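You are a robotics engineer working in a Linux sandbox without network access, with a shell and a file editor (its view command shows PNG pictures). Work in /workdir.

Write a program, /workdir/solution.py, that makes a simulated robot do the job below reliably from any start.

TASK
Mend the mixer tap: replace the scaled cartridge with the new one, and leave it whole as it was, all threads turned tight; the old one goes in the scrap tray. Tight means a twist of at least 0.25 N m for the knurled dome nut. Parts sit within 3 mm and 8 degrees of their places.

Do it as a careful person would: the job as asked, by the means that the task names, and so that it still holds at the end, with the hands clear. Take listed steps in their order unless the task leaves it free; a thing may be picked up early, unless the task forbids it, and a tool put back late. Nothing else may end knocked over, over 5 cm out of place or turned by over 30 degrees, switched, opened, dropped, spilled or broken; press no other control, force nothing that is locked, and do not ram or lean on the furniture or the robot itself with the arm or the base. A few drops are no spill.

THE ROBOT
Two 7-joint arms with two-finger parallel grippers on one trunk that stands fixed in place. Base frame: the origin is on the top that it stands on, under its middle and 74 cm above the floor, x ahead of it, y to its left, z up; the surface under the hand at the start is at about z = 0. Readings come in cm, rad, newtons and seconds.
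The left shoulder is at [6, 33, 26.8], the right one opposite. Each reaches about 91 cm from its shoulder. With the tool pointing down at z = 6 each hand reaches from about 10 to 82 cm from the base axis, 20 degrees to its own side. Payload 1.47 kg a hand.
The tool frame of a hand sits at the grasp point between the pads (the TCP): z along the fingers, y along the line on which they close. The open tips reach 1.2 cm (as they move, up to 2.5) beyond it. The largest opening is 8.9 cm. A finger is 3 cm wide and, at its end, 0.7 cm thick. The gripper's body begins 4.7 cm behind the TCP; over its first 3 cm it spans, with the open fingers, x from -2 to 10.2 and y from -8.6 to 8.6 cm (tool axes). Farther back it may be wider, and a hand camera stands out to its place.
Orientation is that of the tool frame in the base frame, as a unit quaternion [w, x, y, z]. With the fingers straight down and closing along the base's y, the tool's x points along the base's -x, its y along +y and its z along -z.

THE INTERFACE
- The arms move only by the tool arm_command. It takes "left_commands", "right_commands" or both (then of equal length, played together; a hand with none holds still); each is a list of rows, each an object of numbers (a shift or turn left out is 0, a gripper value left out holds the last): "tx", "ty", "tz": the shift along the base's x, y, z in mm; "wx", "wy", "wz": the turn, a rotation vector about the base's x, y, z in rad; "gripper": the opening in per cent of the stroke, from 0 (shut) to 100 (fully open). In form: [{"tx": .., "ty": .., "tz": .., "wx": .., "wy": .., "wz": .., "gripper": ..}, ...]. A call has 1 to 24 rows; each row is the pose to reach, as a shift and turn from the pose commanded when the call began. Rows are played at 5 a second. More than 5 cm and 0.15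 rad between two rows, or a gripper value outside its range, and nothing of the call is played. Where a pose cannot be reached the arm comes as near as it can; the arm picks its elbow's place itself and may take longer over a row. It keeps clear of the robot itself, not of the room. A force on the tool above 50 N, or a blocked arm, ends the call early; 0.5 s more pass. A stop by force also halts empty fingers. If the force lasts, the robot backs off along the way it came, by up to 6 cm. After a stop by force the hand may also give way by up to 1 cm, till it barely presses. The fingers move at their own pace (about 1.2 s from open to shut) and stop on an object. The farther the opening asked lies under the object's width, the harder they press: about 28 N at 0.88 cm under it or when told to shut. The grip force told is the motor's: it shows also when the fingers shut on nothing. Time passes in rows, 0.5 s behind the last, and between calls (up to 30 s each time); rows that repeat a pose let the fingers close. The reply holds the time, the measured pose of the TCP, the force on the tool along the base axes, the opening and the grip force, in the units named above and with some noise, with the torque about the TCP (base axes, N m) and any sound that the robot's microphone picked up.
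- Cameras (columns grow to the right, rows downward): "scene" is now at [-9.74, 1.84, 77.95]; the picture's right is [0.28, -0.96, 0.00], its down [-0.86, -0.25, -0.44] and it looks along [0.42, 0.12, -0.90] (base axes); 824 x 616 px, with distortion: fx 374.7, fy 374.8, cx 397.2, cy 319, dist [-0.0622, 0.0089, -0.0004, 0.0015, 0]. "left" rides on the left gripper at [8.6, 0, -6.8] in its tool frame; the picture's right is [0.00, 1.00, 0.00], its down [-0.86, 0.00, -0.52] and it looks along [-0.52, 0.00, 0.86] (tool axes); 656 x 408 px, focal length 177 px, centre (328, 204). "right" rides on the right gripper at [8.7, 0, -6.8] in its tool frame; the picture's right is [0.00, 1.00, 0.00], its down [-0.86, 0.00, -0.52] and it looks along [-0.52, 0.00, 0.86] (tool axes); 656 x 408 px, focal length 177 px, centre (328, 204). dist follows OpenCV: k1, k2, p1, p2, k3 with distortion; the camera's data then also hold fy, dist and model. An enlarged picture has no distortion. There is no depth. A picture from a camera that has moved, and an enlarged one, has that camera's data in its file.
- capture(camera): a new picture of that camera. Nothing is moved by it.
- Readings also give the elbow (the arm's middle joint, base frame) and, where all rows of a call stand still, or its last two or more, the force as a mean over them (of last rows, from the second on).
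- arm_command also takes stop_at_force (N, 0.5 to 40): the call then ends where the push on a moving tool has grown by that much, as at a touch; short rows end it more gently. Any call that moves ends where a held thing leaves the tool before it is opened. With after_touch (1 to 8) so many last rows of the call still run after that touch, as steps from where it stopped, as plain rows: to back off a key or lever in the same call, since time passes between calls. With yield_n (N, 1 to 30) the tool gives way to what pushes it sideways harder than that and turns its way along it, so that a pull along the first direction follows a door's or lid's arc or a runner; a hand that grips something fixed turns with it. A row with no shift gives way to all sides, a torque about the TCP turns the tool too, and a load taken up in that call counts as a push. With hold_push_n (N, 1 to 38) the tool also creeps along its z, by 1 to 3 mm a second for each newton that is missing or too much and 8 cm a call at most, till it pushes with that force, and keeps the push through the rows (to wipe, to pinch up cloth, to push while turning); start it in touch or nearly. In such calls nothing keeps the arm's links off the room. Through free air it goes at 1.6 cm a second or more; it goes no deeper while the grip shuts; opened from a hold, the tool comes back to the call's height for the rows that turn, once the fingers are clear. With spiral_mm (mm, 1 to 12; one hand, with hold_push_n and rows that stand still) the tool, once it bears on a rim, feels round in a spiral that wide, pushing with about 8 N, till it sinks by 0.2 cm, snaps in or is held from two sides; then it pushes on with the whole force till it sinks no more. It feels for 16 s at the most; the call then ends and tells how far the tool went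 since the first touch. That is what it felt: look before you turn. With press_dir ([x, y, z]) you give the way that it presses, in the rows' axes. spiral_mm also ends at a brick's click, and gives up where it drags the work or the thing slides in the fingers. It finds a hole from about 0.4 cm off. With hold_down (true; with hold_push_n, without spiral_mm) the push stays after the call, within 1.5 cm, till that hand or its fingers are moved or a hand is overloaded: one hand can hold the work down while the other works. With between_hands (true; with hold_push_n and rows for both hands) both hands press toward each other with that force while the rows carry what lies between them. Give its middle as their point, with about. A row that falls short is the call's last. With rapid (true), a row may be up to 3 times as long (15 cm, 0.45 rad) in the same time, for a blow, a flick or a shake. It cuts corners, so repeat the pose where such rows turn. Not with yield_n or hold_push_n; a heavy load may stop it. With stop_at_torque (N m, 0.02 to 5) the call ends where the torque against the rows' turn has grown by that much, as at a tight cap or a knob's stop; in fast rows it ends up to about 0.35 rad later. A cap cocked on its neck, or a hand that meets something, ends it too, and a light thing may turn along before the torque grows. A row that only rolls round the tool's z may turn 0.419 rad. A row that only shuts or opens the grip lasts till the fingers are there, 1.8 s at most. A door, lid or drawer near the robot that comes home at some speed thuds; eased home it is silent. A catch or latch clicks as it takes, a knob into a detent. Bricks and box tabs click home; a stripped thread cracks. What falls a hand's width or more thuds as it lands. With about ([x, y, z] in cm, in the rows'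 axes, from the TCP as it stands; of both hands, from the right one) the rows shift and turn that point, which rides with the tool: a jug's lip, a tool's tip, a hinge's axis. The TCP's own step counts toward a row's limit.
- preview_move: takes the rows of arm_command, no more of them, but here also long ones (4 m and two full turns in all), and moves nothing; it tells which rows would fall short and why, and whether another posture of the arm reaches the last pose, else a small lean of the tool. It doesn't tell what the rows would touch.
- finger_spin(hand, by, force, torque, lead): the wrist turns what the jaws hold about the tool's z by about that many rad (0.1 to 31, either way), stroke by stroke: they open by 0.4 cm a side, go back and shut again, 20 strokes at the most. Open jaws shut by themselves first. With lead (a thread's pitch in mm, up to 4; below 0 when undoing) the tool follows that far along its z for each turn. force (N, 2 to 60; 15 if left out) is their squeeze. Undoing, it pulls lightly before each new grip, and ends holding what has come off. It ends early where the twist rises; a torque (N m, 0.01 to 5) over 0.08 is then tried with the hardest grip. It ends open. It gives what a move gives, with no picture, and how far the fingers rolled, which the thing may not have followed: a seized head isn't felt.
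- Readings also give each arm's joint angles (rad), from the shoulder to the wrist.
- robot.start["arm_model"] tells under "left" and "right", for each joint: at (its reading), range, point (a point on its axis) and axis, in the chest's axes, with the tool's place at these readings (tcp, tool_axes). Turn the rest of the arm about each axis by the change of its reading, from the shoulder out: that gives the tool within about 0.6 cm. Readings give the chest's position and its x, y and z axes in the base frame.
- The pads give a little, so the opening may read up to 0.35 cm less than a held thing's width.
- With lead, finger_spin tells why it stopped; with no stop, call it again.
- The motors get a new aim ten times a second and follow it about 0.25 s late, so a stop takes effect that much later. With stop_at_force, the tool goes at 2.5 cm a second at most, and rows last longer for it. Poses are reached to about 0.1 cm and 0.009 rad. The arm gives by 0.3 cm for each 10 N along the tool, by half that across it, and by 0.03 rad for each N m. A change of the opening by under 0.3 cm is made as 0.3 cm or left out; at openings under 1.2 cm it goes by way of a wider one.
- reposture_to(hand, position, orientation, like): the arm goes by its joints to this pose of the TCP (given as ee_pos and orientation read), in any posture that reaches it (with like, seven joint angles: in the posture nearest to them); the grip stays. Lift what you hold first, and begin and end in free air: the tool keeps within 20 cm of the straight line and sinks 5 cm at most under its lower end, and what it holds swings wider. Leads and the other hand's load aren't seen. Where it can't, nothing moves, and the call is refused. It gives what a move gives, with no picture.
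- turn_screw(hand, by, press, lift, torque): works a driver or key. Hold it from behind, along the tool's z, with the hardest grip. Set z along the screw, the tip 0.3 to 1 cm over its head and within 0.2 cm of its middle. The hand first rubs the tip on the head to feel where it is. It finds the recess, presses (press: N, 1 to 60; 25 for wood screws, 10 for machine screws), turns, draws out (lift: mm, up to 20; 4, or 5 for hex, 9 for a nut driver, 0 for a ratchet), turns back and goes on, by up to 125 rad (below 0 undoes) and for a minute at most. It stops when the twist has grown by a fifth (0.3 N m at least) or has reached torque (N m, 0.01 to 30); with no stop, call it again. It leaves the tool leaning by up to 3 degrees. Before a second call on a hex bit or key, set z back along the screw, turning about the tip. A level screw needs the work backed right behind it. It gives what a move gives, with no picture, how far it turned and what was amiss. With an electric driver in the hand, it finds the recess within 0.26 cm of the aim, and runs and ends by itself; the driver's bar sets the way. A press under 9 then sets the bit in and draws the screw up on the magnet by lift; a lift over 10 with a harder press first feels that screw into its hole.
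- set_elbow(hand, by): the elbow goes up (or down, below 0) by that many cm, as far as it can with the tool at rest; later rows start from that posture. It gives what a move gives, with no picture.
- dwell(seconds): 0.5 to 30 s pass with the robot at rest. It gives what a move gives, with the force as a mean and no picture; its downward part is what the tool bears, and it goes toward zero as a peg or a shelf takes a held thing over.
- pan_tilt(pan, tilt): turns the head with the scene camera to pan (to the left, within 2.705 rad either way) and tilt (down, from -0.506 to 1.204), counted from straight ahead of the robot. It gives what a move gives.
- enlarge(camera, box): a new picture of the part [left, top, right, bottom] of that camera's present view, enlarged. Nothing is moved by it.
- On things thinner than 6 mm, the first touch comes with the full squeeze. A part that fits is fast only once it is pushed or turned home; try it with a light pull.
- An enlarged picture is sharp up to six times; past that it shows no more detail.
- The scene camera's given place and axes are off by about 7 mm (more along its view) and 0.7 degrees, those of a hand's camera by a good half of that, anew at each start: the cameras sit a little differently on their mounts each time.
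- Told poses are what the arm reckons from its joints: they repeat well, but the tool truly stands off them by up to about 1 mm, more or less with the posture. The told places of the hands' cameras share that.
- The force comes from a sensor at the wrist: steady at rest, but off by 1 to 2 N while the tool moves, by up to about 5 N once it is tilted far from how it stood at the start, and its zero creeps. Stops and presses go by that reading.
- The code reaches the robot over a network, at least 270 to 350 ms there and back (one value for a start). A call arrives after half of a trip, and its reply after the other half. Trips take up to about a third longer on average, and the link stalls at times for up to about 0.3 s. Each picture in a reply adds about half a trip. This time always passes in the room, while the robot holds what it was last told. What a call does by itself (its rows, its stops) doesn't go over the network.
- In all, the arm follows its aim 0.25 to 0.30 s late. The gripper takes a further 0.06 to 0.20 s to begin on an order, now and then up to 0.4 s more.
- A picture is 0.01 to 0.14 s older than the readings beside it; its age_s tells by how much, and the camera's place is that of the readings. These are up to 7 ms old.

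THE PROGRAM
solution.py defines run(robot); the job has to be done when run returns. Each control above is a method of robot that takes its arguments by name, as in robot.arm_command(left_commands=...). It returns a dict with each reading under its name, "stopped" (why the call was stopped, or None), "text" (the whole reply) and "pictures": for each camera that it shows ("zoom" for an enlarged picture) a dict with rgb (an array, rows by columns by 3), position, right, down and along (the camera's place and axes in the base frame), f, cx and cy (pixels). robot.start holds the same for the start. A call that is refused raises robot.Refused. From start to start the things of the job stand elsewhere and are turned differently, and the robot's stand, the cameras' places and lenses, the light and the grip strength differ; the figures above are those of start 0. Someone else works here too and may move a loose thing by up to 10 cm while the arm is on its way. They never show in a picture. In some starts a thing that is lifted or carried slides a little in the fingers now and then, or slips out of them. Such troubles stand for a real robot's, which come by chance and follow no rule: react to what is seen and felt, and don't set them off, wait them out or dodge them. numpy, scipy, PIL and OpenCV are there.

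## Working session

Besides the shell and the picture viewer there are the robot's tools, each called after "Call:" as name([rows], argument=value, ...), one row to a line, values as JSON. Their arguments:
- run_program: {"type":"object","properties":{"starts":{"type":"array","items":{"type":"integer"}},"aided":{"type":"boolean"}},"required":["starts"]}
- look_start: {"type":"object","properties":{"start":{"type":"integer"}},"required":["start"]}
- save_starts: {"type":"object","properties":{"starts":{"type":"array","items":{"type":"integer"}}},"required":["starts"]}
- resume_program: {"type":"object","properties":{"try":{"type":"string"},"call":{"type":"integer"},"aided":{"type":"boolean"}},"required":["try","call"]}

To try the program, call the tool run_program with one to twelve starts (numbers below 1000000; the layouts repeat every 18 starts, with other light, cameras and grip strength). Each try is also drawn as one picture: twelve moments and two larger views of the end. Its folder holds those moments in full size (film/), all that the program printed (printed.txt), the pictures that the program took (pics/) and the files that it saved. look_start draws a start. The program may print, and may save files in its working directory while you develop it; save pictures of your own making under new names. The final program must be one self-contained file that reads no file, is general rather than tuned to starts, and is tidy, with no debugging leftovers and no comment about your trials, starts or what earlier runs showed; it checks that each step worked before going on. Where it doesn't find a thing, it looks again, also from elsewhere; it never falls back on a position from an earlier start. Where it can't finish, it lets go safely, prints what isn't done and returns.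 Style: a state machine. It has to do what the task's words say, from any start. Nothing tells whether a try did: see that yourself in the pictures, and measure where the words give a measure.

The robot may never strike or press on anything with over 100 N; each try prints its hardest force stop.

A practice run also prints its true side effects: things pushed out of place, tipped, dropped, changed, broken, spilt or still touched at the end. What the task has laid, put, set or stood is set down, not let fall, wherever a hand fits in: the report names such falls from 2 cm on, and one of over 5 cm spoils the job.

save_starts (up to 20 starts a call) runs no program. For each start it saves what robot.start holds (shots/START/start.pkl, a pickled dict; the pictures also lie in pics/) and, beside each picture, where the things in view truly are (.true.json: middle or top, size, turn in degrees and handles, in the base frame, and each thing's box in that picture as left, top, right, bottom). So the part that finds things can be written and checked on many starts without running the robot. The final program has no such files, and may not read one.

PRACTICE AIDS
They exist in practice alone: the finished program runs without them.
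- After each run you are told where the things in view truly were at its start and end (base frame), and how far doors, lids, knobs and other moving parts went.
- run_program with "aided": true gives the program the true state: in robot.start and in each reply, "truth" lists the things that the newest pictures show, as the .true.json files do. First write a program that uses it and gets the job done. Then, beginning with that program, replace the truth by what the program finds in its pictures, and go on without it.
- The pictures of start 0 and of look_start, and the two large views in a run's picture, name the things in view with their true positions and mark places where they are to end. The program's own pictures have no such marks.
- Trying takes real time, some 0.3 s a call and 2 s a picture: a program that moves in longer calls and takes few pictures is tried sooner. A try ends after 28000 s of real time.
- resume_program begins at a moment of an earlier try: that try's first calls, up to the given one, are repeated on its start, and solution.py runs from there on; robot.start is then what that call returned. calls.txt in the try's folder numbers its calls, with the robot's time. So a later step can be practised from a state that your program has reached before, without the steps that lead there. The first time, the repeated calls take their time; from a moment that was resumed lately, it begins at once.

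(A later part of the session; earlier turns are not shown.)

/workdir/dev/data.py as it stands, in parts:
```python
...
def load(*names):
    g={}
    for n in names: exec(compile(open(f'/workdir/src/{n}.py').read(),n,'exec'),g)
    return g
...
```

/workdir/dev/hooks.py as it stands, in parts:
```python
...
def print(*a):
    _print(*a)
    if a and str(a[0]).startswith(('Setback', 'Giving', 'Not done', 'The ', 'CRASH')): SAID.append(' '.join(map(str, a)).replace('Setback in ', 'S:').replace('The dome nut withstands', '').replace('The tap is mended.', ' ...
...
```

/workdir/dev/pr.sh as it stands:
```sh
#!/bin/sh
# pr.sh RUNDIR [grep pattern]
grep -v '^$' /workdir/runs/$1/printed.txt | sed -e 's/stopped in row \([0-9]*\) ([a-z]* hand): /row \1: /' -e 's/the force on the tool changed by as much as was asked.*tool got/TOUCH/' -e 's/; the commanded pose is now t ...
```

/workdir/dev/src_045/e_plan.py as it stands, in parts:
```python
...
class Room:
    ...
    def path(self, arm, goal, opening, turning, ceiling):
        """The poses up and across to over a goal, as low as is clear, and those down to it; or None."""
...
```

View /tmp/m.png

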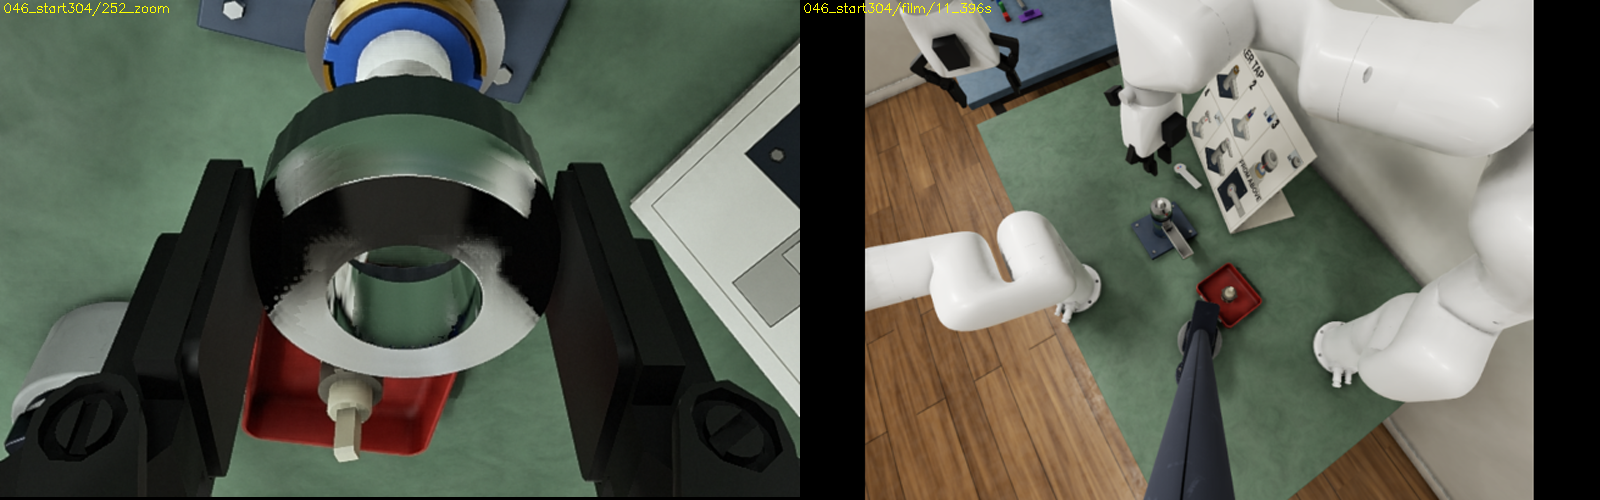

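```bash
cd /workdir; cat src/f_eyes.py; grep -h "lowered \(nut\|lever\|new\) to .* \(9.6\|12.4\|7.7\)" runs/0{29,35,40,41,46}*/printed.txt | awk '{print $4, $NF}' | sort -k1,1 -k2,2n | awk '{a[$1]=a[$1]" "$2} END{for(k in a) print k, a[k]}'
```

```text
# ---------------------------------------------------------------- seeing

CAMERAS = ("scene", "left", "right")
SEARCH_STEP = {"leaflet": 2.0, "whole": 1.0, "tray": 1.0}
MISTAKEN_TURNS = {"old": range(30, 180, 30), "new": range(30, 180, 30), "tray": [90]}
FAINT, CREDIBLE, SURE, CERTAIN = 0.25, 0.45, 0.58, 0.7


class Sighting(NamedTuple):
    merit: float
    pose: np.ndarray

    def bears_out(self, pose):
        return self.merit > FAINT and alike(self.pose, pose, 1.2, 0.2)


class Eyes:
    """Takes pictures and measures the things in them."""

    def __init__(self, link, room):
        self.link, self.room = link, room
        self.arms = {arm.side: arm for arm in room.arms}
        self.first = dict(link.pictures)
        self.mounts = {side: inverse(arm.pose) @ camera_pose(self.first[side]) for side, arm in self.arms.items()}
        self.corrections = dict.fromkeys(CAMERAS, np.eye(4))
        self.calibrated = set()

    def wide(self, camera):
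        if camera not in self.link.pictures:
            self.link.pictures[camera] = self.link.call("capture", camera=camera)["pictures"][camera]
        return View(self.link.pictures[camera], self.corrections[camera])

    def foreseen(self, side, tool):
        """The geometry of a hand camera's view with the tool at a pose."""
        return View(self.first[side], self.corrections[side], tool @ self.mounts[side])

    def close_up(self, camera, points, margin):
        """An enlarged view of some points with a margin round them."""
        view = self.wide(camera) if camera == "scene" else self.foreseen(camera, self.arms[camera].pose)
        pixels = np.clip(view.project(points), 0, view.size)
        spans = np.ptp(pixels, axis=0) / 2 + margin * view.scale(points.mean(0))
        half = view.size * np.clip((spans / view.size).max(), 1 / 12, 0.5)
        if half[0] > 0.4 * view.size[0]:
            return self.wide(camera)
        centre = np.clip((pixels.max(0) + pixels.min(0)) / 2, half, view.size - half)
        reply = self.link.call("enlarge", camera=camera, box=np.r_[centre - half, centre + half].tolist())
        return View(reply["pictures"]["zoom"], self.corrections[camera])

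    def examine(self, name, camera, guess):
        """What a close-up shows of a thing near a guess."""
        view = self.close_up(camera, carry(guess, SHAPES[name].corners), 2.0)
        sight = self.on_the_tap if name in PARTS and self.room.over_tap(guess) else self.on_the_table
        merit, pose = sight(name, view, guess)
        twins = [pose @ turn(z=angle) for angle in ALIKE_TURNS.get(name, [0])]
        return Sighting(merit, min(twins, key=lambda each: apart(each, guess)[1]))

    def on_the_table(self, name, view, guess):
        shape, step, hidden = SHAPES[name], SEARCH_STEP.get(name, 0.5), self.room.hider(name)
        search = Search(view, shape, hidden)

        def merit(fit):
            return fit.support * search.tint(fit.pose)[0]

        offsets = step * np.arange(-4, 5)
        places = self.room.ground(carry(guess, shape.middle) + grid(offsets, offsets, [0]), name)
        starts = [pose for _, pose in search.best_in(RESTS[name], places, step)]
        level = (0.8 * step, 0.8 * step, 0.2 if name in ("whole", "leaflet") else 0.06, 0.01, 0.01, 0.1)
        fit = best_fit(shape, view, starts, [level], hidden, lambda each: merit(each) * each.count ** 0.25)
        starts = [fit.pose @ turn(z=np.radians(angle)) for angle in (0, *MISTAKEN_TURNS.get(name, ()))]
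        spreads = [level] + [(0.4, 0.4, 0.3, 0.15, 0.15, 0.1)] * (name in PARTS)
        fit = best_fit(shape, view, starts, spreads, hidden, merit)
        return Sighting(merit(fit) ** (2 if shape.chrome else 1), fit.pose)

    def on_the_tap(self, name, view, guess):
        def merit(fit):
            return fit.support ** 2 * min(1.0, fit.count / 50)

        slack, seat = 0.02 if view.scale(place_of(guess)) > 20 else 0.5, self.room.seat(name)
        bases = [seat @ shift(z=height) for height in np.arange(0, 3.1, 0.75)]
        if apart(guess, seat)[0] > 0.8:
            bases.append(guess)
        turns = np.radians({"lever": (0, -25, 25), "nut": [0]}.get(name, (0, 45, 90, 135)))
        spreads = [(slack, slack, 0.35, 0, 0, 0.15), (0.2, 0.2, 0.2, 0.05, 0.05, 0.1), (0.4, 0.4, 0.4, 0.2, 0.2, 0.1)]
        starts = [base @ turn(z=angle) for base in bases for angle in turns]
        fit = best_fit(SHAPES[name], view, starts, spreads, self.room.hider(name), merit)
        return Sighting(merit(fit), fit.pose)

    def seek(self, name, near):
        """The best sighting of a thing in the present views of all cameras; near is where it was last, or None."""
        step, guesses = SEARCH_STEP.get(name, 0.5), []
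        places = self.room.ground(self.room.open_mat(step), name)
        if name in PARTS and near is not None and self.room.over_tap(near, 8):
            guesses += [(-2.0, (side, self.room.seat(name))) for side in self.calibrated]
        for camera in CAMERAS:
            search = Search(self.wide(camera), SHAPES[name], self.room.hider(name))
            trust = 0.1 * (camera in self.calibrated) - 0.05 * (camera == "scene")
            guesses += [(-score - trust, (camera, pose))
                        for score, pose in search.guesses(RESTS[name], places, step, 5) if score > 0.25]
        best = Sighting(0.0, np.eye(4))
        for camera, pose in cheapest(guesses)[:4]:
            best = max(best, self.examine(name, camera, pose), key=lambda sighting: sighting.merit)
            if best.merit > CERTAIN:
                break
        return best

    def scan(self, name, view):
        """A search for a part in what a view shows of the table."""
        hidden = self.room.hider(name)
        return Search(view, SHAPES[name], lambda _, points: hidden(view, points) | (self.room.mat.margin(points) == 0))

    def oddest(self, scans, tried):
        """The place, but for some, where several scans show most of what may be a lost part; or None."""
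        around_tap = carry(self.room.poses["tap"], grid(np.arange(-6, 7), np.arange(-12, 7), np.arange(4, 19, 1.5)))
        places = np.r_[self.room.open_mat(0.5) + [0, 0, 2], around_tap]
        for place in tried:
            places = places[np.linalg.norm((places - place)[:, :2], axis=1) > 5]
        oddness = sum(scan.oddness(3.0)[scan.view.cells(places)] for scan in scans) - 0.02 * places[:, 2]
        return places[oddness.argmax()] if oddness.max() > 0.3 else None

    def has_sight_of(self, arm, name):
        """Whether nothing stands between a hand's camera and a thing."""
        points = carry(self.room.poses[name], SHAPES[name].points)
        return self.room.hider(name)(self.foreseen(arm.side, arm.pose), points).mean() < 0.4

    def shows_mat(self, side, points):
        """Whether a hand's camera sees the mat at those of some points that it can see."""
        view = self.wide(side)
        pixels = view.project(points)
        seen = view.shows(pixels) & ~self.room.hider()(view, points)
        return (view.sample(view.colours["green"], pixels)[seen] < 0.5).sum() < 0.12 * len(points)

    def measure_load(self, arm):
        """Measures how a part lies between the fingers; tells whether that could be seen."""
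        name = arm.held
        view = self.close_up(arm.side, carry(arm.load_pose, SHAPES[name].corners), 1.5)
        tool = view.told @ inverse(self.mounts[arm.side])
        twist = 0.03 if name == "lever" else 0.0
        spreads = [(0.04, 0.02, 0.3, 0, 0.005, twist), (0.25, 0.04, 0.25, 0.01, 0.08, twist),
                   (0.5, 0.04, 0.5, 0.02, 0.25, twist)]
        fit = best_fit(SHAPES[name], view, [tool @ inverse(arm.hold.tool)], spreads, self.room.hider(name),
                       lambda fit: fit.support, tool @ shift(z=1.3))
        if fit.support > CREDIBLE:
            arm.hold = arm.hold._replace(tool=inverse(fit.pose) @ tool)
        return fit.support > CREDIBLE

    def calibrate(self, side, shape, shots):
        """Finds the error of a camera's mount from some (view, hider) of the tap, and gives the tap's pose."""
        first = standing(*self.room.poses["tap"][:2, 3], 0, yaw_of(self.room.poses["tap"]))
        poses = [Fit(shape, view, first, (1.0, 1.0, 0.5, 0.01, 0.01, 0.04), hidden).pose for view, hidden in shots]
        errors, spread = np.zeros(10), np.array([0.4, 0.4, 0.4, 0.01, 0.01, 0.01, 2.0, 2.0, 0.03, 0.1])

        def misses(trial):
            for trace in traces:
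                trace.view.correct(shift(*trial[:3]) @ turn(*trial[3:6]))
            return np.concatenate([(trace.offsets(first @ standing(*trial[6:])) - targets) * weights * 4 / trace.noise
                                   for trace, (targets, weights) in zip(traces, matches)] + [trial / spread])

        for slack in (0.1, 0.08, 0.04):
            traces = [Trace(view, shape, pose, hidden, 4 * slack) for (view, hidden), pose in zip(shots, poses)]
            matches = [trace.nearest(np.zeros(len(trace.points)), slack) for trace in traces]
            errors = least_squares(misses, errors, x_scale=spread, loss="soft_l1").x
            misses(errors)
            poses = [first @ standing(*errors[6:])] * len(shots)
        if ramp(np.concatenate([weights for _, weights in matches]), 0.2, 0.5).mean() < 0.55:
            raise Setback("the views of the tap do not agree")
        self.corrections[side] = shift(*errors[:3]) @ turn(*errors[3:6])
        self.calibrated.add(side)
        return poses[0]
nut  0.55 0.55 0.55 0.57 0.57 0.57 0.58 0.58 0.59 0.59 0.60 0.61 0.61 0.61 0.62 0.62 0.62 0.63 0.63 0.63 0.63 0.64 0.64 0.64 0.64 0.64 0.65 0.65 0.66 0.66 0.66 0.66 0.66 0.67 0.68 0.68 0.68 0.68 0.68 0.69 0.69 0.70 0.71 0.73 0.74 0.78 0.81 0.86 0.95 0.96 1.03 1.19 1.34
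new  1.71 1.78 1.79 1.79 1.80 1.81 1.83 1.83 1.84 1.84 1.85 1.86 1.86 1.87 1.87 1.88 1.88 1.89 1.89 1.90 1.91 1.92 1.92 1.93 1.93 1.94 1.95 1.95 1.96 1.97 1.97 1.99 2.00 2.00 2.00 2.00 2.01 2.02 2.03 2.04 2.06 2.06 2.34 2.45 2.47 2.50 2.53 2.54 2.60 2.61 2.63 2.66 2.67 2.69 2.70
lever  0.03 0.03 0.04 0.05 0.06 0.06 0.06 0.08 0.09 0.09 0.11 0.11 0.11 0.12 0.12 0.12 0.13 0.13 0.13 0.13 0.13 0.13 0.14 0.14 0.14 0.15 0.15 0.15 0.15 0.15 0.15 0.16 0.16 0.16 0.16 0.16 0.18 0.18 0.18 0.19 0.19 0.20 0.21 0.22 0.23 0.41 0.42 0.70 1.35 1.54 1.58
```

```bash
cd /workdir; cat src/b_arm.py; cd dev; python slips.py 029 2>&1 | cut -c1-260
```

```text
# ---------------------------------------------------------------- arms

STROKE = 8.9
ROLL_LIMIT = 2.75
ROWS_PER_CALL = 20


def tip_reach(opening):
    """How far the finger tips stand beyond the TCP: they swing forward as they shut."""
    return np.sqrt(5.47 ** 2 - (3.5 - (STROKE - opening) / 2) ** 2) - 3.0


def finger_balls(opening):
    """The two fingers with their links as balls (x, y, z, radius) in the tool frame."""
    one = [(x * half, out, -back, radius)
           for half, out, back, radius in ((1.3, 0.2, 0.2, 0.22), (0.7, 0.35, 0.4, 0.4), (1.1, 0.4, 1.1, 0.45),
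                                           (1.1, 0.4, 1.8, 0.45), (1.0, 0.6, 2.6, 0.65), (0.8, 0.9, 3.5, 0.9),
                                           (0.7, 1.2, 4.7, 1.1), (0.5, 2.6, 6.1, 1.5))
           for x in (-1, 0, 1)]
    one = np.array(one) + [0, opening / 2, tip_reach(opening), 0]
    return np.r_[one, one * [1, -1, 1, 1]]


CAMERA_BALL = np.array([8.7, 0, -6.9, 2.3])
PALM_BALLS = np.array([
    (0, -3.2, -7, 2.5), (0, 0, -7, 2.5), (0, 3.2, -7, 2.5), (0, -2.4, -11, 3.9), (0, 2.4, -11, 3.9),
    (0, -5.8, -14.5, 1.9), (0, 5.8, -14.5, 1.9), (0, 0, -15, 4.5), (0, 0, -20, 4.6), (0, 0, -25, 5.6),
    CAMERA_BALL, (6.7, 0, -9, 1.4), (4.8, 0, -11, 1.4), (-4.4, 0, -10.5, 3.0)])


def moved_balls(pose, balls):
    return np.c_[carry(pose, balls[:, :3]), balls[:, 3]]


def swept(poses, balls):
    return np.vstack([moved_balls(pose, balls) for pose in poses])


def ball_gap(some, others):
    return (np.linalg.norm(some[:, None, :3] - others[:, :3], axis=2) - some[:, 3:] - others[:, 3]).min()


def hand_balls(opening):
    return np.r_[finger_balls(opening), PALM_BALLS]


def guard_balls(opening):
    """The hand on its way out along -z, with the further margins that the robot keeps between it and an arm."""
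    balls = np.r_[finger_balls(opening) + [0, 0, 0, 3.0], PALM_BALLS, [CAMERA_BALL + [0, 0, 0, 2.3]]]
    return np.vstack([balls - [0, 0, back, 0] for back in (0, 3, 6, 9)])


class Link:
    """Passes calls to the robot; keeps the newest readings, the sounds heard and the pictures that still hold."""

    def __init__(self, robot):
        self.robot, self.now = robot, robot.start
        self.pictures = dict(robot.start["pictures"])
        self.sounds = []

    def call(self, name, **arguments):
        try:
            reply = getattr(self.robot, name)(**arguments)
        except self.robot.Refused as refusal:
            raise Setback(f"{name} was refused: {refusal}") from refusal
        if name not in ("capture", "enlarge", "preview_move"):
            self.now, self.pictures = reply, {}
        self.sounds += [line for line in reply["text"].splitlines() if line.startswith("heard")]
        return reply

    def heard(self, sound):
        return any(sound in line for line in self.sounds)


class Arm:
    """One arm: its readings, its kinematics and its moves."""

    def __init__(self, link, side):
        self.link, self.side = link, side
        model = link.now["arm_model"][side]
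        chest = np.array(link.now["chest position"])
        self.rest = np.array(model["at"])
        self.limits = np.array(model["range"])
        self.axes = unit(np.array(model["axis"]))
        self.pivots = np.array(model["point"]) + chest
        self.rest_tool = self.pose
        self.shoulder = self.pivots[0]
        self.foot = np.c_[np.linspace(self.shoulder * [1, 1, 0], self.shoulder, 7), [6.6, 5.5, 5.3, 5.3, 5.5, 5.8, 5.8]]
        self.sense = np.sign(self.axes[0, 2])
        self.aim = self.pose
        self.held, self.hold = None, None

    def reading(self, name):
        return np.array(self.link.now[f"{self.side}_{name}"], float)

    @property
    def pose(self):
        pose = shift(*self.reading("ee_pos"))
        pose[:3, :3] = Rotation.from_quat(np.roll(self.reading("orientation"), -1)).as_matrix()
        return pose

    @property
    def opening(self):
        return float(self.reading("grip_width"))

    @property
    def joints(self):
        return self.reading("joint angles")

    @property
    def force(self):
        return self.reading("ft_force")

    @property
    def load_pose(self):
        """Where the held part is."""
        return self.pose @ inverse(self.hold.tool)

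    def polar(self, point):
        """Distance and bearing of a point from the arm's foot."""
        x, y = point[0] - self.shoulder[0], point[1] - self.shoulder[1]
        return np.hypot(x, y), np.arctan2(y, x)

    def roll(self, tool):
        """The wrist's roll from its middle, where the camera faces away from the arm's foot."""
        return wrapped(yaw_of(tool) - self.polar(tool[:3, 3] - 25 * tool[:3, 2])[1])

    def crossing(self, goal, turning):
        """Poses at height 0 round the arm's foot to under a goal; the hand turns between two shares of the way."""
        ends = []
        for tool, near in ((self.aim, -self.sense * self.joints[6]), (goal, 0.0)):
            reach, bearing = self.polar(tool[:3, 3])
            roll = near + wrapped(yaw_of(tool) - bearing - near)
            ends.append((np.array([reach, bearing, roll]), inverse(standing(*tool[:3, 3], yaw_of(tool))) @ tool))
        (first, first_lean), (last, last_lean) = ends
        (outward, swing, roll), haste = last - first, 1 / np.ptp(turning)
        length = max(np.hypot(outward, swing * max(first[0], last[0])), abs(goal - self.aim)[2, 3])
        angle = max(abs(swing), abs(swing + haste * roll) + haste * apart(first_lean, last_lean)[1])
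        poses = []
        for share in np.linspace(0, 1, 2 + int(max(length / 3.0, angle / 0.13))):
            turned = np.interp(share, turning, (0, 1))
            reach, bearing, roll = first + [share, share, turned] * (last - first)
            poses.append(standing(*self.shoulder[:2], 0, bearing) @ standing(reach, 0, 0, roll)
                         @ blend(first_lean, last_lean, turned))
        return poses

    def forward(self, joints):
        """The tool's pose and each joint's axis and pivot at these joint angles."""
        chain, axes, pivots = np.eye(4), [], []
        for axis, pivot, angle in zip(self.axes, self.pivots, joints - self.rest):
            axes.append(chain[:3, :3] @ axis)
            pivots.append(carry(chain, pivot))
            chain = chain @ shift(*pivot) @ turn(*axis * angle) @ shift(*-pivot)
        return chain @ self.rest_tool, np.array(axes), np.array(pivots)

    def nearer(self, joints, tool, free=slice(7)):
        """The joint angles after the least motion of some joints toward a pose, and how far that was off before."""
        pose, axes, pivots = self.forward(joints)
        miss, step = np.r_[tool[:3, 3] - pose[:3, 3], 20 * rotvec_of(tool @ inverse(pose))], np.zeros(7)
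        rates = np.c_[np.cross(axes, pose[:3, 3] - pivots), 20 * axes][free]
        step[free] = rates @ np.linalg.solve(rates.T @ rates + 0.3 * np.eye(6), miss)
        return joints + step / max(1.0, np.abs(step).max() / 0.4), np.linalg.norm(miss)

    def course(self, poses):
        """The joint angles by which the robot will follow some poses: it lets the elbow drift aside."""
        joints = self.joints
        for pose in poses:
            for _ in range(2):
                joints, _ = self.nearer(joints, pose)
            yield joints

    def posture(self, tool, swivel=0.0):
        """The joint angles that reach a pose with the elbow on top, or swivelled aside; or None."""
        upper, fore, bend, kink = 29.77, 35.12, 0.177, 0.223
        wrist = tool[:3, 3] - 24.7 * tool[:3, 2]
        reach, bearing = self.polar(wrist)
        out, up = reach - 7.6, wrist[2] - self.shoulder[2]
        span = np.clip(np.hypot(out, up), 12.0, 64.0)
        lift = np.arctan2(out, up) - bend - np.arccos((upper ** 2 + span ** 2 - fore ** 2) / (2 * upper * span))
        elbow = np.pi + bend + kink - np.arccos((upper ** 2 + fore ** 2 - span ** 2) / (2 * upper * fore))
        joints = np.array([self.sense * bearing - swivel, lift, swivel, elbow, 0, np.pi - lift - elbow,
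                           -self.sense * self.roll(tool)])
        for _ in range(20):
            joints, miss = self.nearer(joints, tool, free=[0, 1, 3, 4, 5, 6])
            if miss < 0.1:
                inside = (joints > self.limits[:, 0] + 0.05) & (joints < self.limits[:, 1] - 0.05)
                unflipped = joints[3] > 0.7 and abs(joints[4]) < 1.7 and joints[5] > 0.05
                return joints if inside.all() and unflipped and abs(joints[6]) < ROLL_LIMIT else None
        return None

    def link_balls(self, joints):
        """The upper arm and the forearm as balls; their housings stand out sideways at the joints."""
        _, axes, pivots = self.forward(joints)
        upper = [pivots[1] + share * (pivots[2] - pivots[1]) + self.sense * inward * axes[1]
                 for share, inward in ((0, 0), (0, 7.5), (0.3, 7), (0.45, 2), (0.7, 0), (0.9, 0))]
        sleeve = pivots[4] - axes[4] * np.sign(axes[4] @ (pivots[4] - pivots[3])) * 20
        fore = [pivots[3] + share * (sleeve - pivots[3]) + self.sense * inward * axes[3]
                for share, inward in ((0, 1), (0, -6.5), (0.5, -6.5), (1, -6))]
        centres = np.array([*upper, *fore, *np.linspace(sleeve, pivots[4], 4), pivots[5] + 5.5 * self.sense * axes[5]])
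        return np.c_[centres, np.full(len(centres), 5.8)]

    @lru_cache(maxsize=8)
    def balls_at(self, opening, *joints):
        hand = moved_balls(self.forward(np.array(joints))[0], hand_balls(opening))
        return np.r_[self.foot, self.link_balls(np.array(joints)), hand]

    def balls(self):
        """The whole arm with its hand as it stands."""
        return self.balls_at(self.opening, *self.joints)

    def load_balls(self):
        return moved_balls(inverse(self.hold.tool), SHAPES[self.held].balls) if self.held else np.zeros((0, 4))

    def end_balls(self, opening):
        """The hand and its load in the tool frame."""
        return np.r_[hand_balls(opening), self.load_balls()]

    def rows(self, poses, opening=None):
        rows, turned = [], np.zeros(3)
        for pose in poses:
            short = rotvec_of(pose @ inverse(self.aim))
            turned = min((short + laps * 2 * np.pi * unit(short) for laps in (0, -1, 1)),
                         key=lambda way: np.linalg.norm(way - turned))
            step = np.r_[10 * (pose[:3, 3] - self.aim[:3, 3]), turned]
            rows.append(dict(zip(("tx", "ty", "tz", "wx", "wy", "wz"), step.tolist())))
            if opening is not None:
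                rows[-1]["gripper"] = float(np.clip(100 * opening / STROKE, 0, 100))
        return {f"{self.side}_commands": rows}

    def can_follow(self, poses, opening=None, then=()):
        """Asks the robot whether it can go along these poses, and on to a few more, without meeting itself."""
        chosen = np.unique(np.linspace(0, len(poses) - 1, 24 - len(then)).round().astype(int))
        reply = self.link.call("preview_move", **self.rows([*(poses[i] for i in chosen), *then], opening))
        return "fall short" not in reply["text"]

    def play(self, poses, opening=None, **options):
        """Plays poses as rows; tells why the arm stopped early, or None."""
        for first in range(0, len(poses), ROWS_PER_CALL):
            batch = poses[first:first + ROWS_PER_CALL]
            reply = self.link.call("arm_command", **self.rows(batch, opening), **options)
            stopped = reply["stopped"] or ("out of reach" if "out of reach" in reply["text"] else None)
            if stopped or "hold_push_n" in options:
                self.aim = self.pose
                return stopped
            self.aim = batch[-1]
        return None

    def line(self, goal, step=3.0, **options):
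        """Moves the tool straight to a pose; tells why it stopped early, or None."""
        return self.play(straight(self.aim, goal, step), **options)

    def grip(self, opening):
        self.play([self.aim], opening)

    def force_at_rest(self):
        self.play([self.aim] * 3)
        return self.force

    def settle(self, slack, joints=None):
        """Takes a posture, or else the usual one, in steps so small that the tool strays by less than the slack."""
        now, joints = self.joints, self.posture(self.aim) if joints is None else joints
        if joints is None or (np.abs(joints - now).max() < 0.08 and np.allclose(self.pose, self.aim, atol=0.08)):
            return
        count = int(np.sqrt(apart(self.forward((now + joints) / 2)[0], self.aim)[0] / slack)) + 1
        quaternion = np.roll(Rotation.from_matrix(self.aim[:3, :3]).as_quat(), 1)
        with suppress(Setback):
            for like in np.linspace(now, joints, count + 1)[1:] if count < 5 else []:
                self.link.call("reposture_to", hand=self.side, position=self.aim[:3, 3].tolist(),
                               orientation=quaternion.tolist(), like=like.tolist())
        if apart(self.pose, self.aim)[0] > 0.3:
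            self.aim = self.pose
029_start112 236 knurled dome nut grip at [32.1 47.   2.6] lost at [-0.  -0.1 11.9] dt 3.7 tap [33.9, 22.6] -> [('knu', (33.9, 22.6, 11.5), 0), ('knu', (33.9, 22.5, 18.4), 1)]
029_start114 48 tap lever grip at [19.9 -8.6 15.1] lost at [ 2.1 -0.9  4.8] dt 5.2 tap [19.8, -8.5] -> [('tap', (22.0, -11.1, 11.7), 61)]
030_start17 357 knurled dome nut grip at [47.3 29.7  3.1] lost at [0.2 1.3 8.8] dt 5.9 tap [18.0, 10.0] -> [('knu', (59.5, 29.5, 1.3), 0), ('knu', (59.4, 29.4, 1.3), 0)]
033_start8 49 tap lever grip at [33.9 22.6 15.2] lost at [15.5 12.6  4.7] dt 7.1 tap [33.9, 22.6] -> [('tap', (55.9, 27.3, 4.5), 90)]
034_start17 98 tap lever grip at [-2.2 14.3  3.2] lost at [0. 0. 5.] dt 10.0 tap [18.0, 10.0] -> [('tap', (1.1, 16.2, 1.0), 22), ('tap', (1.1, 16.3, 1.0), 22)]
034_start8 113 knurled dome nut grip at [33.9 22.6 12.7] lost at [-0.   0.1  3.9] dt 11.6 tap [33.9, 22.6] -> [('knu', (33.9, 22.6, 11.5), 0)]
035_start304 209 knurled dome nut grip at [ 24.  -11.1   2.7] lost at [ 0.1  0.2 18.5] dt 4.0 tap [26.9, 15.6] -> [('knu', (25.5, -8.9, 3.8), 180), ('knu', (21.4, 2.1, 25.4), 135)]
040_start313 275 tap lever grip at [48.8 36.8  2.8] lost at [ 0.   0.  13.4] dt 3.5 tap [33.9, 22.6] -> [('tap', (45.9, 39.0, 8.7), 173), ('tap', (46.0, 39.0, 1.4), 173)]
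041_start326 127 knurled dome nut grip at [18.1 15.  12.7] lost at [ 10.9 -13.6   7. ] dt 19.7 tap [18.0, 15.0] -> [('knu', (22.4, 5.5, 3.6), 100), ('knu', (23.8, 6.1, 1.3), 180)]
041_start326 398 knurled dome nut grip at [28.1  3.4  3.9] lost at [ 20.1 -29.3  20.4] dt 12.3 tap [18.0, 15.0] -> [('knu', (43.2, -10.8, 1.6), 0)]
044_start7 186 knurled dome nut grip at [36.  43.   2.6] lost at [ 0.  -0.   7.4] dt 3.9 tap [33.9, 22.6] -> [('knu', (36.1, 43.0, 1.3), 0), ('knu', (35.9, 43.6, 1.3), 0)]
045_start7 119 knurled dome nut grip at [33.9 22.7 12.8] lost at [ 2.1 20.4  7. ] dt 18.0 tap [33.9, 22.6] -> [('knu', (21.4, 54.4, 1.6), 172)]
045_start7 211 knurled dome nut grip at [21.2 54.6  3.1] lost at [24.2 -3.9  1.9] dt 29.4 tap [33.9, 22.6] -> [('knu', (36.0, 43.0, 9.2), 0), ('knu', (45.6, 52.0, 1.3), 0)]
046_start112 119 knurled dome nut grip at [33.9 22.7 12.7] lost at [ 1.8 10.3  7. ] dt 16.9 tap [33.9, 22.6] -> [('knu', (36.3, 33.1, 1.4), 178), ('knu', (36.3, 33.1, 1.3), 180)]
046_start112 201 cartridge grip at [32.2 47.1  7. ] lost at [ 0.5 -1.1 13.6] dt 3.7 tap [33.9, 22.6] -> [('new', (34.0, 22.6, 15.4), 0), ('sca', (18.2, -7.8, 3.7), 0)]
046_start112 365 tap lever grip at [47.  37.   3.2] lost at [ 0.1 -0.   3.2] dt 2.8 tap [33.9, 22.6] -> [('tap', (45.3, 38.2, 1.7), 0), ('tap', (31.5, 20.0, 17.2), 4)]
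046_start201 53 tap lever grip at [23.  14.8 15.2] lost at [ 11.6 -10.6   4.7] dt 7.0 tap [23.0, 15.0] -> [('tap', (33.4, 21.2, 2.9), 72), ('tap', (31.2, 22.7, 1.3), 176)]
046_start201 426 tap lever grip at [37.3 -1.7  3.2] lost at [0.  0.1 2.5] dt 1.7 tap [23.0, 15.0] -> [('tap', (35.7, 2.7, 11.6), 95), ('tap', (34.1, 1.1, 1.3), 176)]
046_start202 235 knurled dome nut grip at [32.  47.   2.6] lost at [0.  0.  2.5] dt 1.6 tap [33.9, 22.6] -> [('knu', (33.9, 22.6, 18.4), 0), ('knu', (32.1, 46.9, 1.3), 0)]
046_start208 163 knurled dome nut grip at [18.  10.  12.6] lost at [5.2 8.8 7.1] dt 18.7 tap [18.0, 10.0] -> [('knu', (-13.3, 15.0, 2.7), 110), ('knu', (-109.6, 103.8, -71.3), 90)]
046_start304 219 knurled dome nut grip at [ 23.9 -11.1   2.6] lost at [ 2.8 26.1 12.8] dt 30.1 tap [26.9, 15.6] -> [('knu', (26.9, 15.6, 11.5), 0)]
046_start313 271 tap lever grip at [48.9 36.9  2.8] lost at [-0.1 -0.1 17. ] dt 3.7 tap [33.9, 22.6] -> [('tap', (49.1, 38.2, 3.5), 22), ('tap', (49.1, 38.2, 3.4), 22)]
046_start336 209 knurled dome nut grip at [32.  11.   2.6] lost at [-1.2 -2.3 17.1] dt 3.9 tap [23.0, -5.0] -> [('knu', (50.0, -33.0, 29.6), 89), ('knu', (27.0, 5.4, 1.3), 180)]
046_start336 344 tap lever grip at [23.1 16.3  2.8] lost at [ 0.9 -6.1 17.2] dt 4.1 tap [23.0, -5.0] -> [('tap', (22.0, 12.9, 9.4), 174), ('tap', (30.5, 9.5, 3.8), 176)]
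046_start336 390 tap lever grip at [25.1 15.4  3.2] lost at [-0.  -0.1 11.9] dt 4.2 tap [23.0, -5.0] -> [('tap', (24.8, 7.7, 1.3), 176), ('tap', (30.0, 12.9, 4.9), 81)]
```

```bash
cd /workdir/dev; python - <<'E'
from replay import *
import glob,os
for d in sorted(glob.glob('/workdir/runs/0*')):
    name=os.path.basename(d)
    if name[:3] not in('028','029','035','040','041','046') or not os.path.exists(d+'/log.pkl'): continue
    L=pickle.load(open(d+'/log.pkl','rb'))
    for i,(n,a,r) in enumerate(L):
        if a.get('spiral_mm'):
            side='left' if 'left_commands' in a else 'right'
            print(name,i,L[i-1][2][side+'_ee_pos'],L[i-1][2][side+'_grip_width'],r[side+'_grip_width'],[l[-40:] for l in r['text'].splitlines() if 'first touch' in l],r['stopped'], round(r['t']-L[i-1][2]['t'],1))
E
```

```text
029_start108 282 [18.0, 25.08, 17.33] 1.0 1.0 ['ince the first touch: [0.0, -0.1, -0.88]'] stopped in row 3 (right hand): it sank and bears again, or is held from two sides; the commanded pose is now the measured one 3.0
029_start108 319 [18.22, 25.14, 13.21] 5.29 5.29 ['e the first touch: [-0.13, -0.15, -0.53]'] stopped in row 3 (right hand): it sank and bears again, or is held from two sides; the commanded pose is now the measured one 9.1
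029_start118 235 [17.85, 9.81, 17.29] 0.99 0.99 ['ce the first touch: [-0.09, -0.3, -0.69]'] None 18.1
029_start118 272 [17.92, 10.06, 13.15] 5.28 5.28 ['e the first touch: [-0.01, -0.08, -0.01]'] stopped in row 3 (right hand): it sank and bears again, or is held from two sides; the commanded pose is now the measured one 6.2
029_start118 348 [17.83, 10.03, 16.69] 3.81 3.81 ['ince the first touch: [0.03, -0.09, 0.0]'] stopped in row 3 (right hand): it sank and bears again, or is held from two sides; the commanded pose is now the measured one 14.5
035_start302 206 [26.87, -15.48, 17.36] 1.0 1.0 ['ince the first touch: [0.0, 0.01, -1.13]'] stopped in row 3 (right hand): it sank and bears again, or is held from two sides; the commanded pose is now the measured one 3.1
035_start302 240 [26.8, -15.49, 13.19] 5.28 5.28 ['since the first touch: [0.01, -0.1, 0.0]'] stopped in row 3 (right hand): it sank and bears again, or is held from two sides; the commanded pose is now the measured one 5.5
035_start310 331 [33.94, 22.45, 16.63] 3.8 3.8 ['ince the first touch: [0.01, 0.02, 0.01]'] stopped in row 3 (left hand): it sank and bears again, or is held from two sides; the commanded pose is now the measured one 11.6
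040_start313 203 [33.7, 22.66, 13.45] 5.28 5.28 ['ince the first touch: [0.0, 0.01, -0.01]'] stopped in row 3 (left hand): it sank and bears again, or is held from two sides; the commanded pose is now the measured one 5.5
040_start322 214 [26.86, 15.55, 17.33] 0.99 0.99 ['e the first touch: [-0.22, -0.17, -0.63]'] None 18.1
041_start323 168 [17.95, 9.99, 17.3] 1.01 1.01 ['ce the first touch: [-0.09, 0.06, -1.09]'] stopped in row 3 (left hand): it sank and bears again, or is held from two sides; the commanded pose is now the measured one 3.2
041_start325 299 [34.13, 22.59, 16.55] 3.8 3.8 ['ce the first touch: [-0.05, 0.12, -1.21]'] stopped in row 3 (left hand): it sank and bears again, or is held from two sides; the commanded pose is now the measured one 3.2
041_start329 213 [22.96, -15.04, 13.14] 5.28 5.28 ['e the first touch: [-0.01, -0.01, -0.02]'] stopped in row 3 (right hand): it sank and bears again, or is held from two sides; the commanded pose is now the measured one 5.0
041_start332 202 [33.99, 22.59, 17.29] 1.0 1.0 ['ce the first touch: [-0.23, 0.25, -0.74]'] stopped in row 3 (left hand): it sank and bears again, or is held from two sides; the commanded pose is now the measured one 15.4
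041_start333 184 [34.01, -22.65, 17.3] 1.0 1.0 ['ce the first touch: [0.09, -0.19, -0.69]'] stopped in row 3 (right hand): it sank and bears again, or is held from two sides; the commanded pose is now the measured one 15.0
046_start201 244 [23.04, 14.93, 13.11] 5.28 5.25 ['e the first touch: [-0.03, -0.06, -0.13]'] None 17.6
046_start304 219 [26.93, 15.59, 14.03] 5.12 1.23 ['ce the first touch: [-0.15, -0.52, 1.31]'] stopped in row 3 (right hand): the held thing left the tool; the commanded pose is now the measured one 16.0
046_start313 305 [33.93, 22.66, 16.7] 3.81 3.81 ['since the first touch: [0.05, 0.01, 0.0]'] None 19.6
```

```bash
cd /workdir; for r in 029_start118 035_start310 046_start313 041_start325; do echo "--- $r"; dev/pr.sh $r | sed -n '/== fit_lever/,$p' | grep -v preview | head -32; done
```

```text
--- 029_start118
[330 t639] == fit_lever cpu 37
[335 t646]   examine lever right merit 0.92 at [35.74 13.91  0.02] yaw -33 tilt 0 | err [-0.    0.04  0.02] 0deg truetilt 0
[338 t653]  right took lever lean 0 roll -0.0 w 3.81 square True
[345 t663]   load lever seen True at [18.02  9.91 15.74] yaw -0 tilt 2 | err [ 0.1  -0.03 -0.03] 1deg truetilt 0
[348 t668]     right stopped: row 5: TOUCH p [17.83, 10.03, 16.69] F [-0.2, -0.2, -1.1] w 3.81
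[348 t668]   lowered lever to [17.95 10.01 12.4 ] left 1.58
[349 t682]     right stopped: row 3: it sank and bears again, or is held from two sides p [17.97, 9.9, 15.27] F [-0.3, -0.6, 1.0] w 3.81
[352 t685]   examine lever right merit 0.84 at [18.02 10.04 12.7 ] yaw -0 tilt 2 | err [0.03 0.08 0.43] -0deg truetilt 2 BAD
[352 t685] == latch_lever cpu 39
[359 t700]     right stopped: row 10: TOUCH p [17.99, 10.06, 17.55] F [0.2, -0.5, 1.2] w 0.0
[370 t717]     right stopped: None ['heard: snap'] p [17.95, 9.96, 17.45] F [-1.3, -4.7, 19.9] w 0.0
[371 t719]   pressed to [17.88  9.89 17.43]
[374 t722]   examine lever right merit 0.76 at [17.93 10.01 12.45] yaw 0 tilt 0 | err [-0.04  0.1   0.05] 0deg truetilt 0
[374 t722] == inspect cpu 39
[379 t730]   examine old right merit 0.81 at [ 24.25 -11.87   0.42] yaw -42 tilt 0 | err [0.04 0.03 0.01] -1deg truetilt 0
[380 t730]   examine tray right merit 0.94 at [ 24.45 -11.96   0.04] yaw 41 tilt 0 | err [0.14 0.04 0.02] 1deg truetilt 0
[380 t730] == withdraw cpu 41
The tap is mended.
[381 t736] END cpu 41
--- 035_start310
[314 t572] == fit_lever cpu 38
[319 t579]   examine lever left merit 0.91 at [47.48 37.33  0.  ] yaw -84 tilt 0 | err [ 0.09 -0.04 -0.  ] 0deg truetilt 0
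[322 t585]  left took lever lean 0 roll 0.0 w 3.8 square True
[328 t593]   load lever seen True at [34.01 22.73 15.73] yaw -46 tilt 0 | err [0.07 0.15 0.02] 0deg truetilt 0
[331 t598]     left stopped: row 6: TOUCH p [33.94, 22.45, 16.63] F [2.3, 2.1, 0.4] w 3.8
[331 t598]   lowered lever to [33.94 22.56 12.4 ] left 1.54
[332 t609]     left stopped: row 3: it sank and bears again, or is held from two sides p [33.96, 22.55, 15.25] F [0.3, 2.0, 1.7] w 3.8
[335 t612]   examine lever left merit 0.87 at [33.96 22.59 12.6 ] yaw -44 tilt 2 | err [ 0.11 -0.01  0.15] 0deg truetilt 1
[335 t612] == latch_lever cpu 39
[341 t624]     left stopped: row 10: TOUCH p [33.95, 22.58, 17.62] F [0.0, 1.0, 1.7] w 0.0
[352 t640]     left stopped: None ['heard: snap'] p [33.96, 22.62, 17.49] F [-4.0, 2.7, 22.0] w 0.0
[353 t642]   pressed to [33.95 22.63 17.5 ]
[356 t645]   examine lever left merit 0.90 at [33.91 22.6  12.34] yaw -44 tilt 0 | err [ 0.05  0.04 -0.06] 0deg truetilt 0
[356 t645] == inspect cpu 40
[361 t653]   examine old left merit 0.81 at [17.76 -7.86  0.41] yaw 106 tilt 0 | err [ 0.05 -0.05  0.01] 0deg truetilt 0
[362 t653]   examine tray left merit 0.73 at [17.78 -7.78 -0.  ] yaw 43 tilt 0 | err [ 0.09 -0.08 -0.01] 0deg truetilt 0
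[362 t653] == withdraw cpu 41
The tap is mended.
[363 t659] END cpu 41
.                                                                                                                                                                                                       
--- 046_start313
[261 t493] == fit_lever cpu 23
[266 t502]   examine lever left merit 0.77 at [48.95 36.91  0.03] yaw -58 tilt 0 | err [-0.03 -0.01  0.02] 0deg truetilt 0
[269 t509]  left took lever lean 0 roll 0.5 w 3.81 square True
[272 t512]     left stopped: row 6: the held thing left the tool p [48.83, 36.81, 19.75] F [-0.2, 0.2, -0.5] w 1.33
Setback in setting the lever on: the lever slipped out of the fingers.
[273 t515] == take_stock cpu 24
[279 t523]   examine leaflet left merit 0.75 at [56.17 12.92  0.15] yaw -119 tilt 1 | err [ 0.01  0.24 -0.09] -1deg truetilt 0
[282 t523]   examine lever left merit 0.08 at [21.87  3.55  2.28] yaw 30 tilt 90 | err [-28.98 -37.7    3.  ] 42deg truetilt 22 BAD
[283 t523]   examine lever scene merit 0.75 at [48.78 41.5   0.68] yaw -13 tilt 22 | err [-0.91 -0.38  2.57] -1deg truetilt 22 BAD
[283 t523]   seek lever merit 0.75
[289 t540]   examine lever left merit 0.73 at [49.9  41.86  0.73] yaw -13 tilt 22 | err [ 0.22 -0.03  2.61] -1deg truetilt 22 BAD
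[289 t540] == fit_lever cpu 34
[294 t550]   examine lever left merit 0.69 at [49.95 41.87  0.72] yaw -12 tilt 22 | err [ 0.28 -0.01  2.6 ] -0deg truetilt 22 BAD
[297 t556]  left took lever lean 22 roll 1.4 w 3.81 square True
[302 t563]   load lever seen True at [33.96 22.66 15.7 ] yaw -44 tilt 3 | err [0.13 0.07 0.31] -0deg truetilt 3 BAD
[305 t568]     left stopped: row 5: TOUCH p [33.93, 22.66, 16.7] F [1.2, 1.6, -0.5] w 3.81
[305 t568]   lowered lever to [33.89 22.6  12.39] left 1.56
[309 t592]   examine lever left merit 0.71 at [33.93 22.62 12.57] yaw -45 tilt 2 | err [0.01 0.07 0.22] -0deg truetilt 2
[309 t592] == latch_lever cpu 35
[315 t604]     left stopped: row 10: TOUCH p [33.87, 22.59, 17.58] F [-0.4, 0.3, 1.1] w 0.0
[328 t623]     left stopped: None ['heard: snap'] p [33.85, 22.6, 17.48] F [-4.2, 2.9, 25.2] w 0.0
[329 t625]   pressed to [33.84 22.6  17.49]
[332 t628]   examine lever left merit 0.84 at [33.88 22.63 12.42] yaw -44 tilt 0 | err [-0.   -0.    0.02] -0deg truetilt 0
[332 t628] == inspect cpu 36
[338 t637]   examine old left merit 0.76 at [23.58 -0.36  0.41] yaw -152 tilt 0 | err [-0.02 -0.05  0.01] 0deg truetilt 0
[339 t637]   examine tray left merit 0.96 at [23.7  -0.65  0.03] yaw 160 tilt 0 | err [-0.   -0.15 -0.  ] -0deg truetilt 0
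[339 t637] == withdraw cpu 37
The tap is mended.
[340 t643] END cpu 37
.                                                                                                                                                                                                       
SUMMARY  0.42 N m. | S:setting the lever on: the lever slipped out of the fingers. | OK
--- 041_start325
[281 t534] == fit_lever cpu 27
[287 t542]   examine lever left merit 0.75 at [49.44 35.08  0.  ] yaw -87 tilt 0 | err [ 0.14 -0.07 -0.  ] -0deg truetilt 0
[290 t549]  left took lever lean 0 roll -0.0 w 3.8 square True
[296 t556]   load lever seen True at [33.96 22.61 15.67] yaw -45 tilt 3 | err [-0.01  0.06  0.36] -0deg truetilt 4 BAD
[299 t561]     left stopped: row 6: TOUCH p [34.13, 22.59, 16.55] F [2.1, 2.9, -2.6] w 3.8
[299 t561]   lowered lever to [33.99 22.51 12.4 ] left 1.35
[300 t564]     left stopped: row 3: it sank and bears again, or is held from two sides p [34.1, 22.68, 15.26] F [-0.7, -0.4, 0.9] w 3.8
[303 t567]   examine lever left merit 0.85 at [34.03 22.53 12.53] yaw -45 tilt 1 | err [ 0.11 -0.01  0.11] 0deg truetilt 1
[303 t567] == latch_lever cpu 28
[309 t579]     left stopped: row 10: TOUCH p [33.98, 22.51, 17.64] F [-0.4, -0.1, 1.3] w 0.0
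[321 t597]     left stopped: None ['heard: snap'] p [33.96, 22.53, 17.53] F [-6.8, 1.7, 23.9] w 0.0
[322 t599]   pressed to [33.94 22.53 17.54]
[325 t602]   examine lever left merit 0.73 at [34.05 22.56 12.4 ] yaw -45 tilt 1 | err [ 0.11 -0.04 -0.03] -0deg truetilt 0
[325 t602] == inspect cpu 28
[330 t609]   examine old left merit 0.85 at [20.73 10.6   0.42] yaw -56 tilt 0 | err [ 0.01 -0.2   0.01] 1deg truetilt 0
[331 t609]   examine tray left merit 0.95 at [20.79 10.22  0.  ] yaw 127 tilt 0 | err [-0.01 -0.28 -0.02] 0deg truetilt 0
[331 t609] == withdraw cpu 30
The tap is mended.
[332 t615] END cpu 30
.                                                                                                                                                                                                       
SUMMARY  0.50 N m. | OK
```

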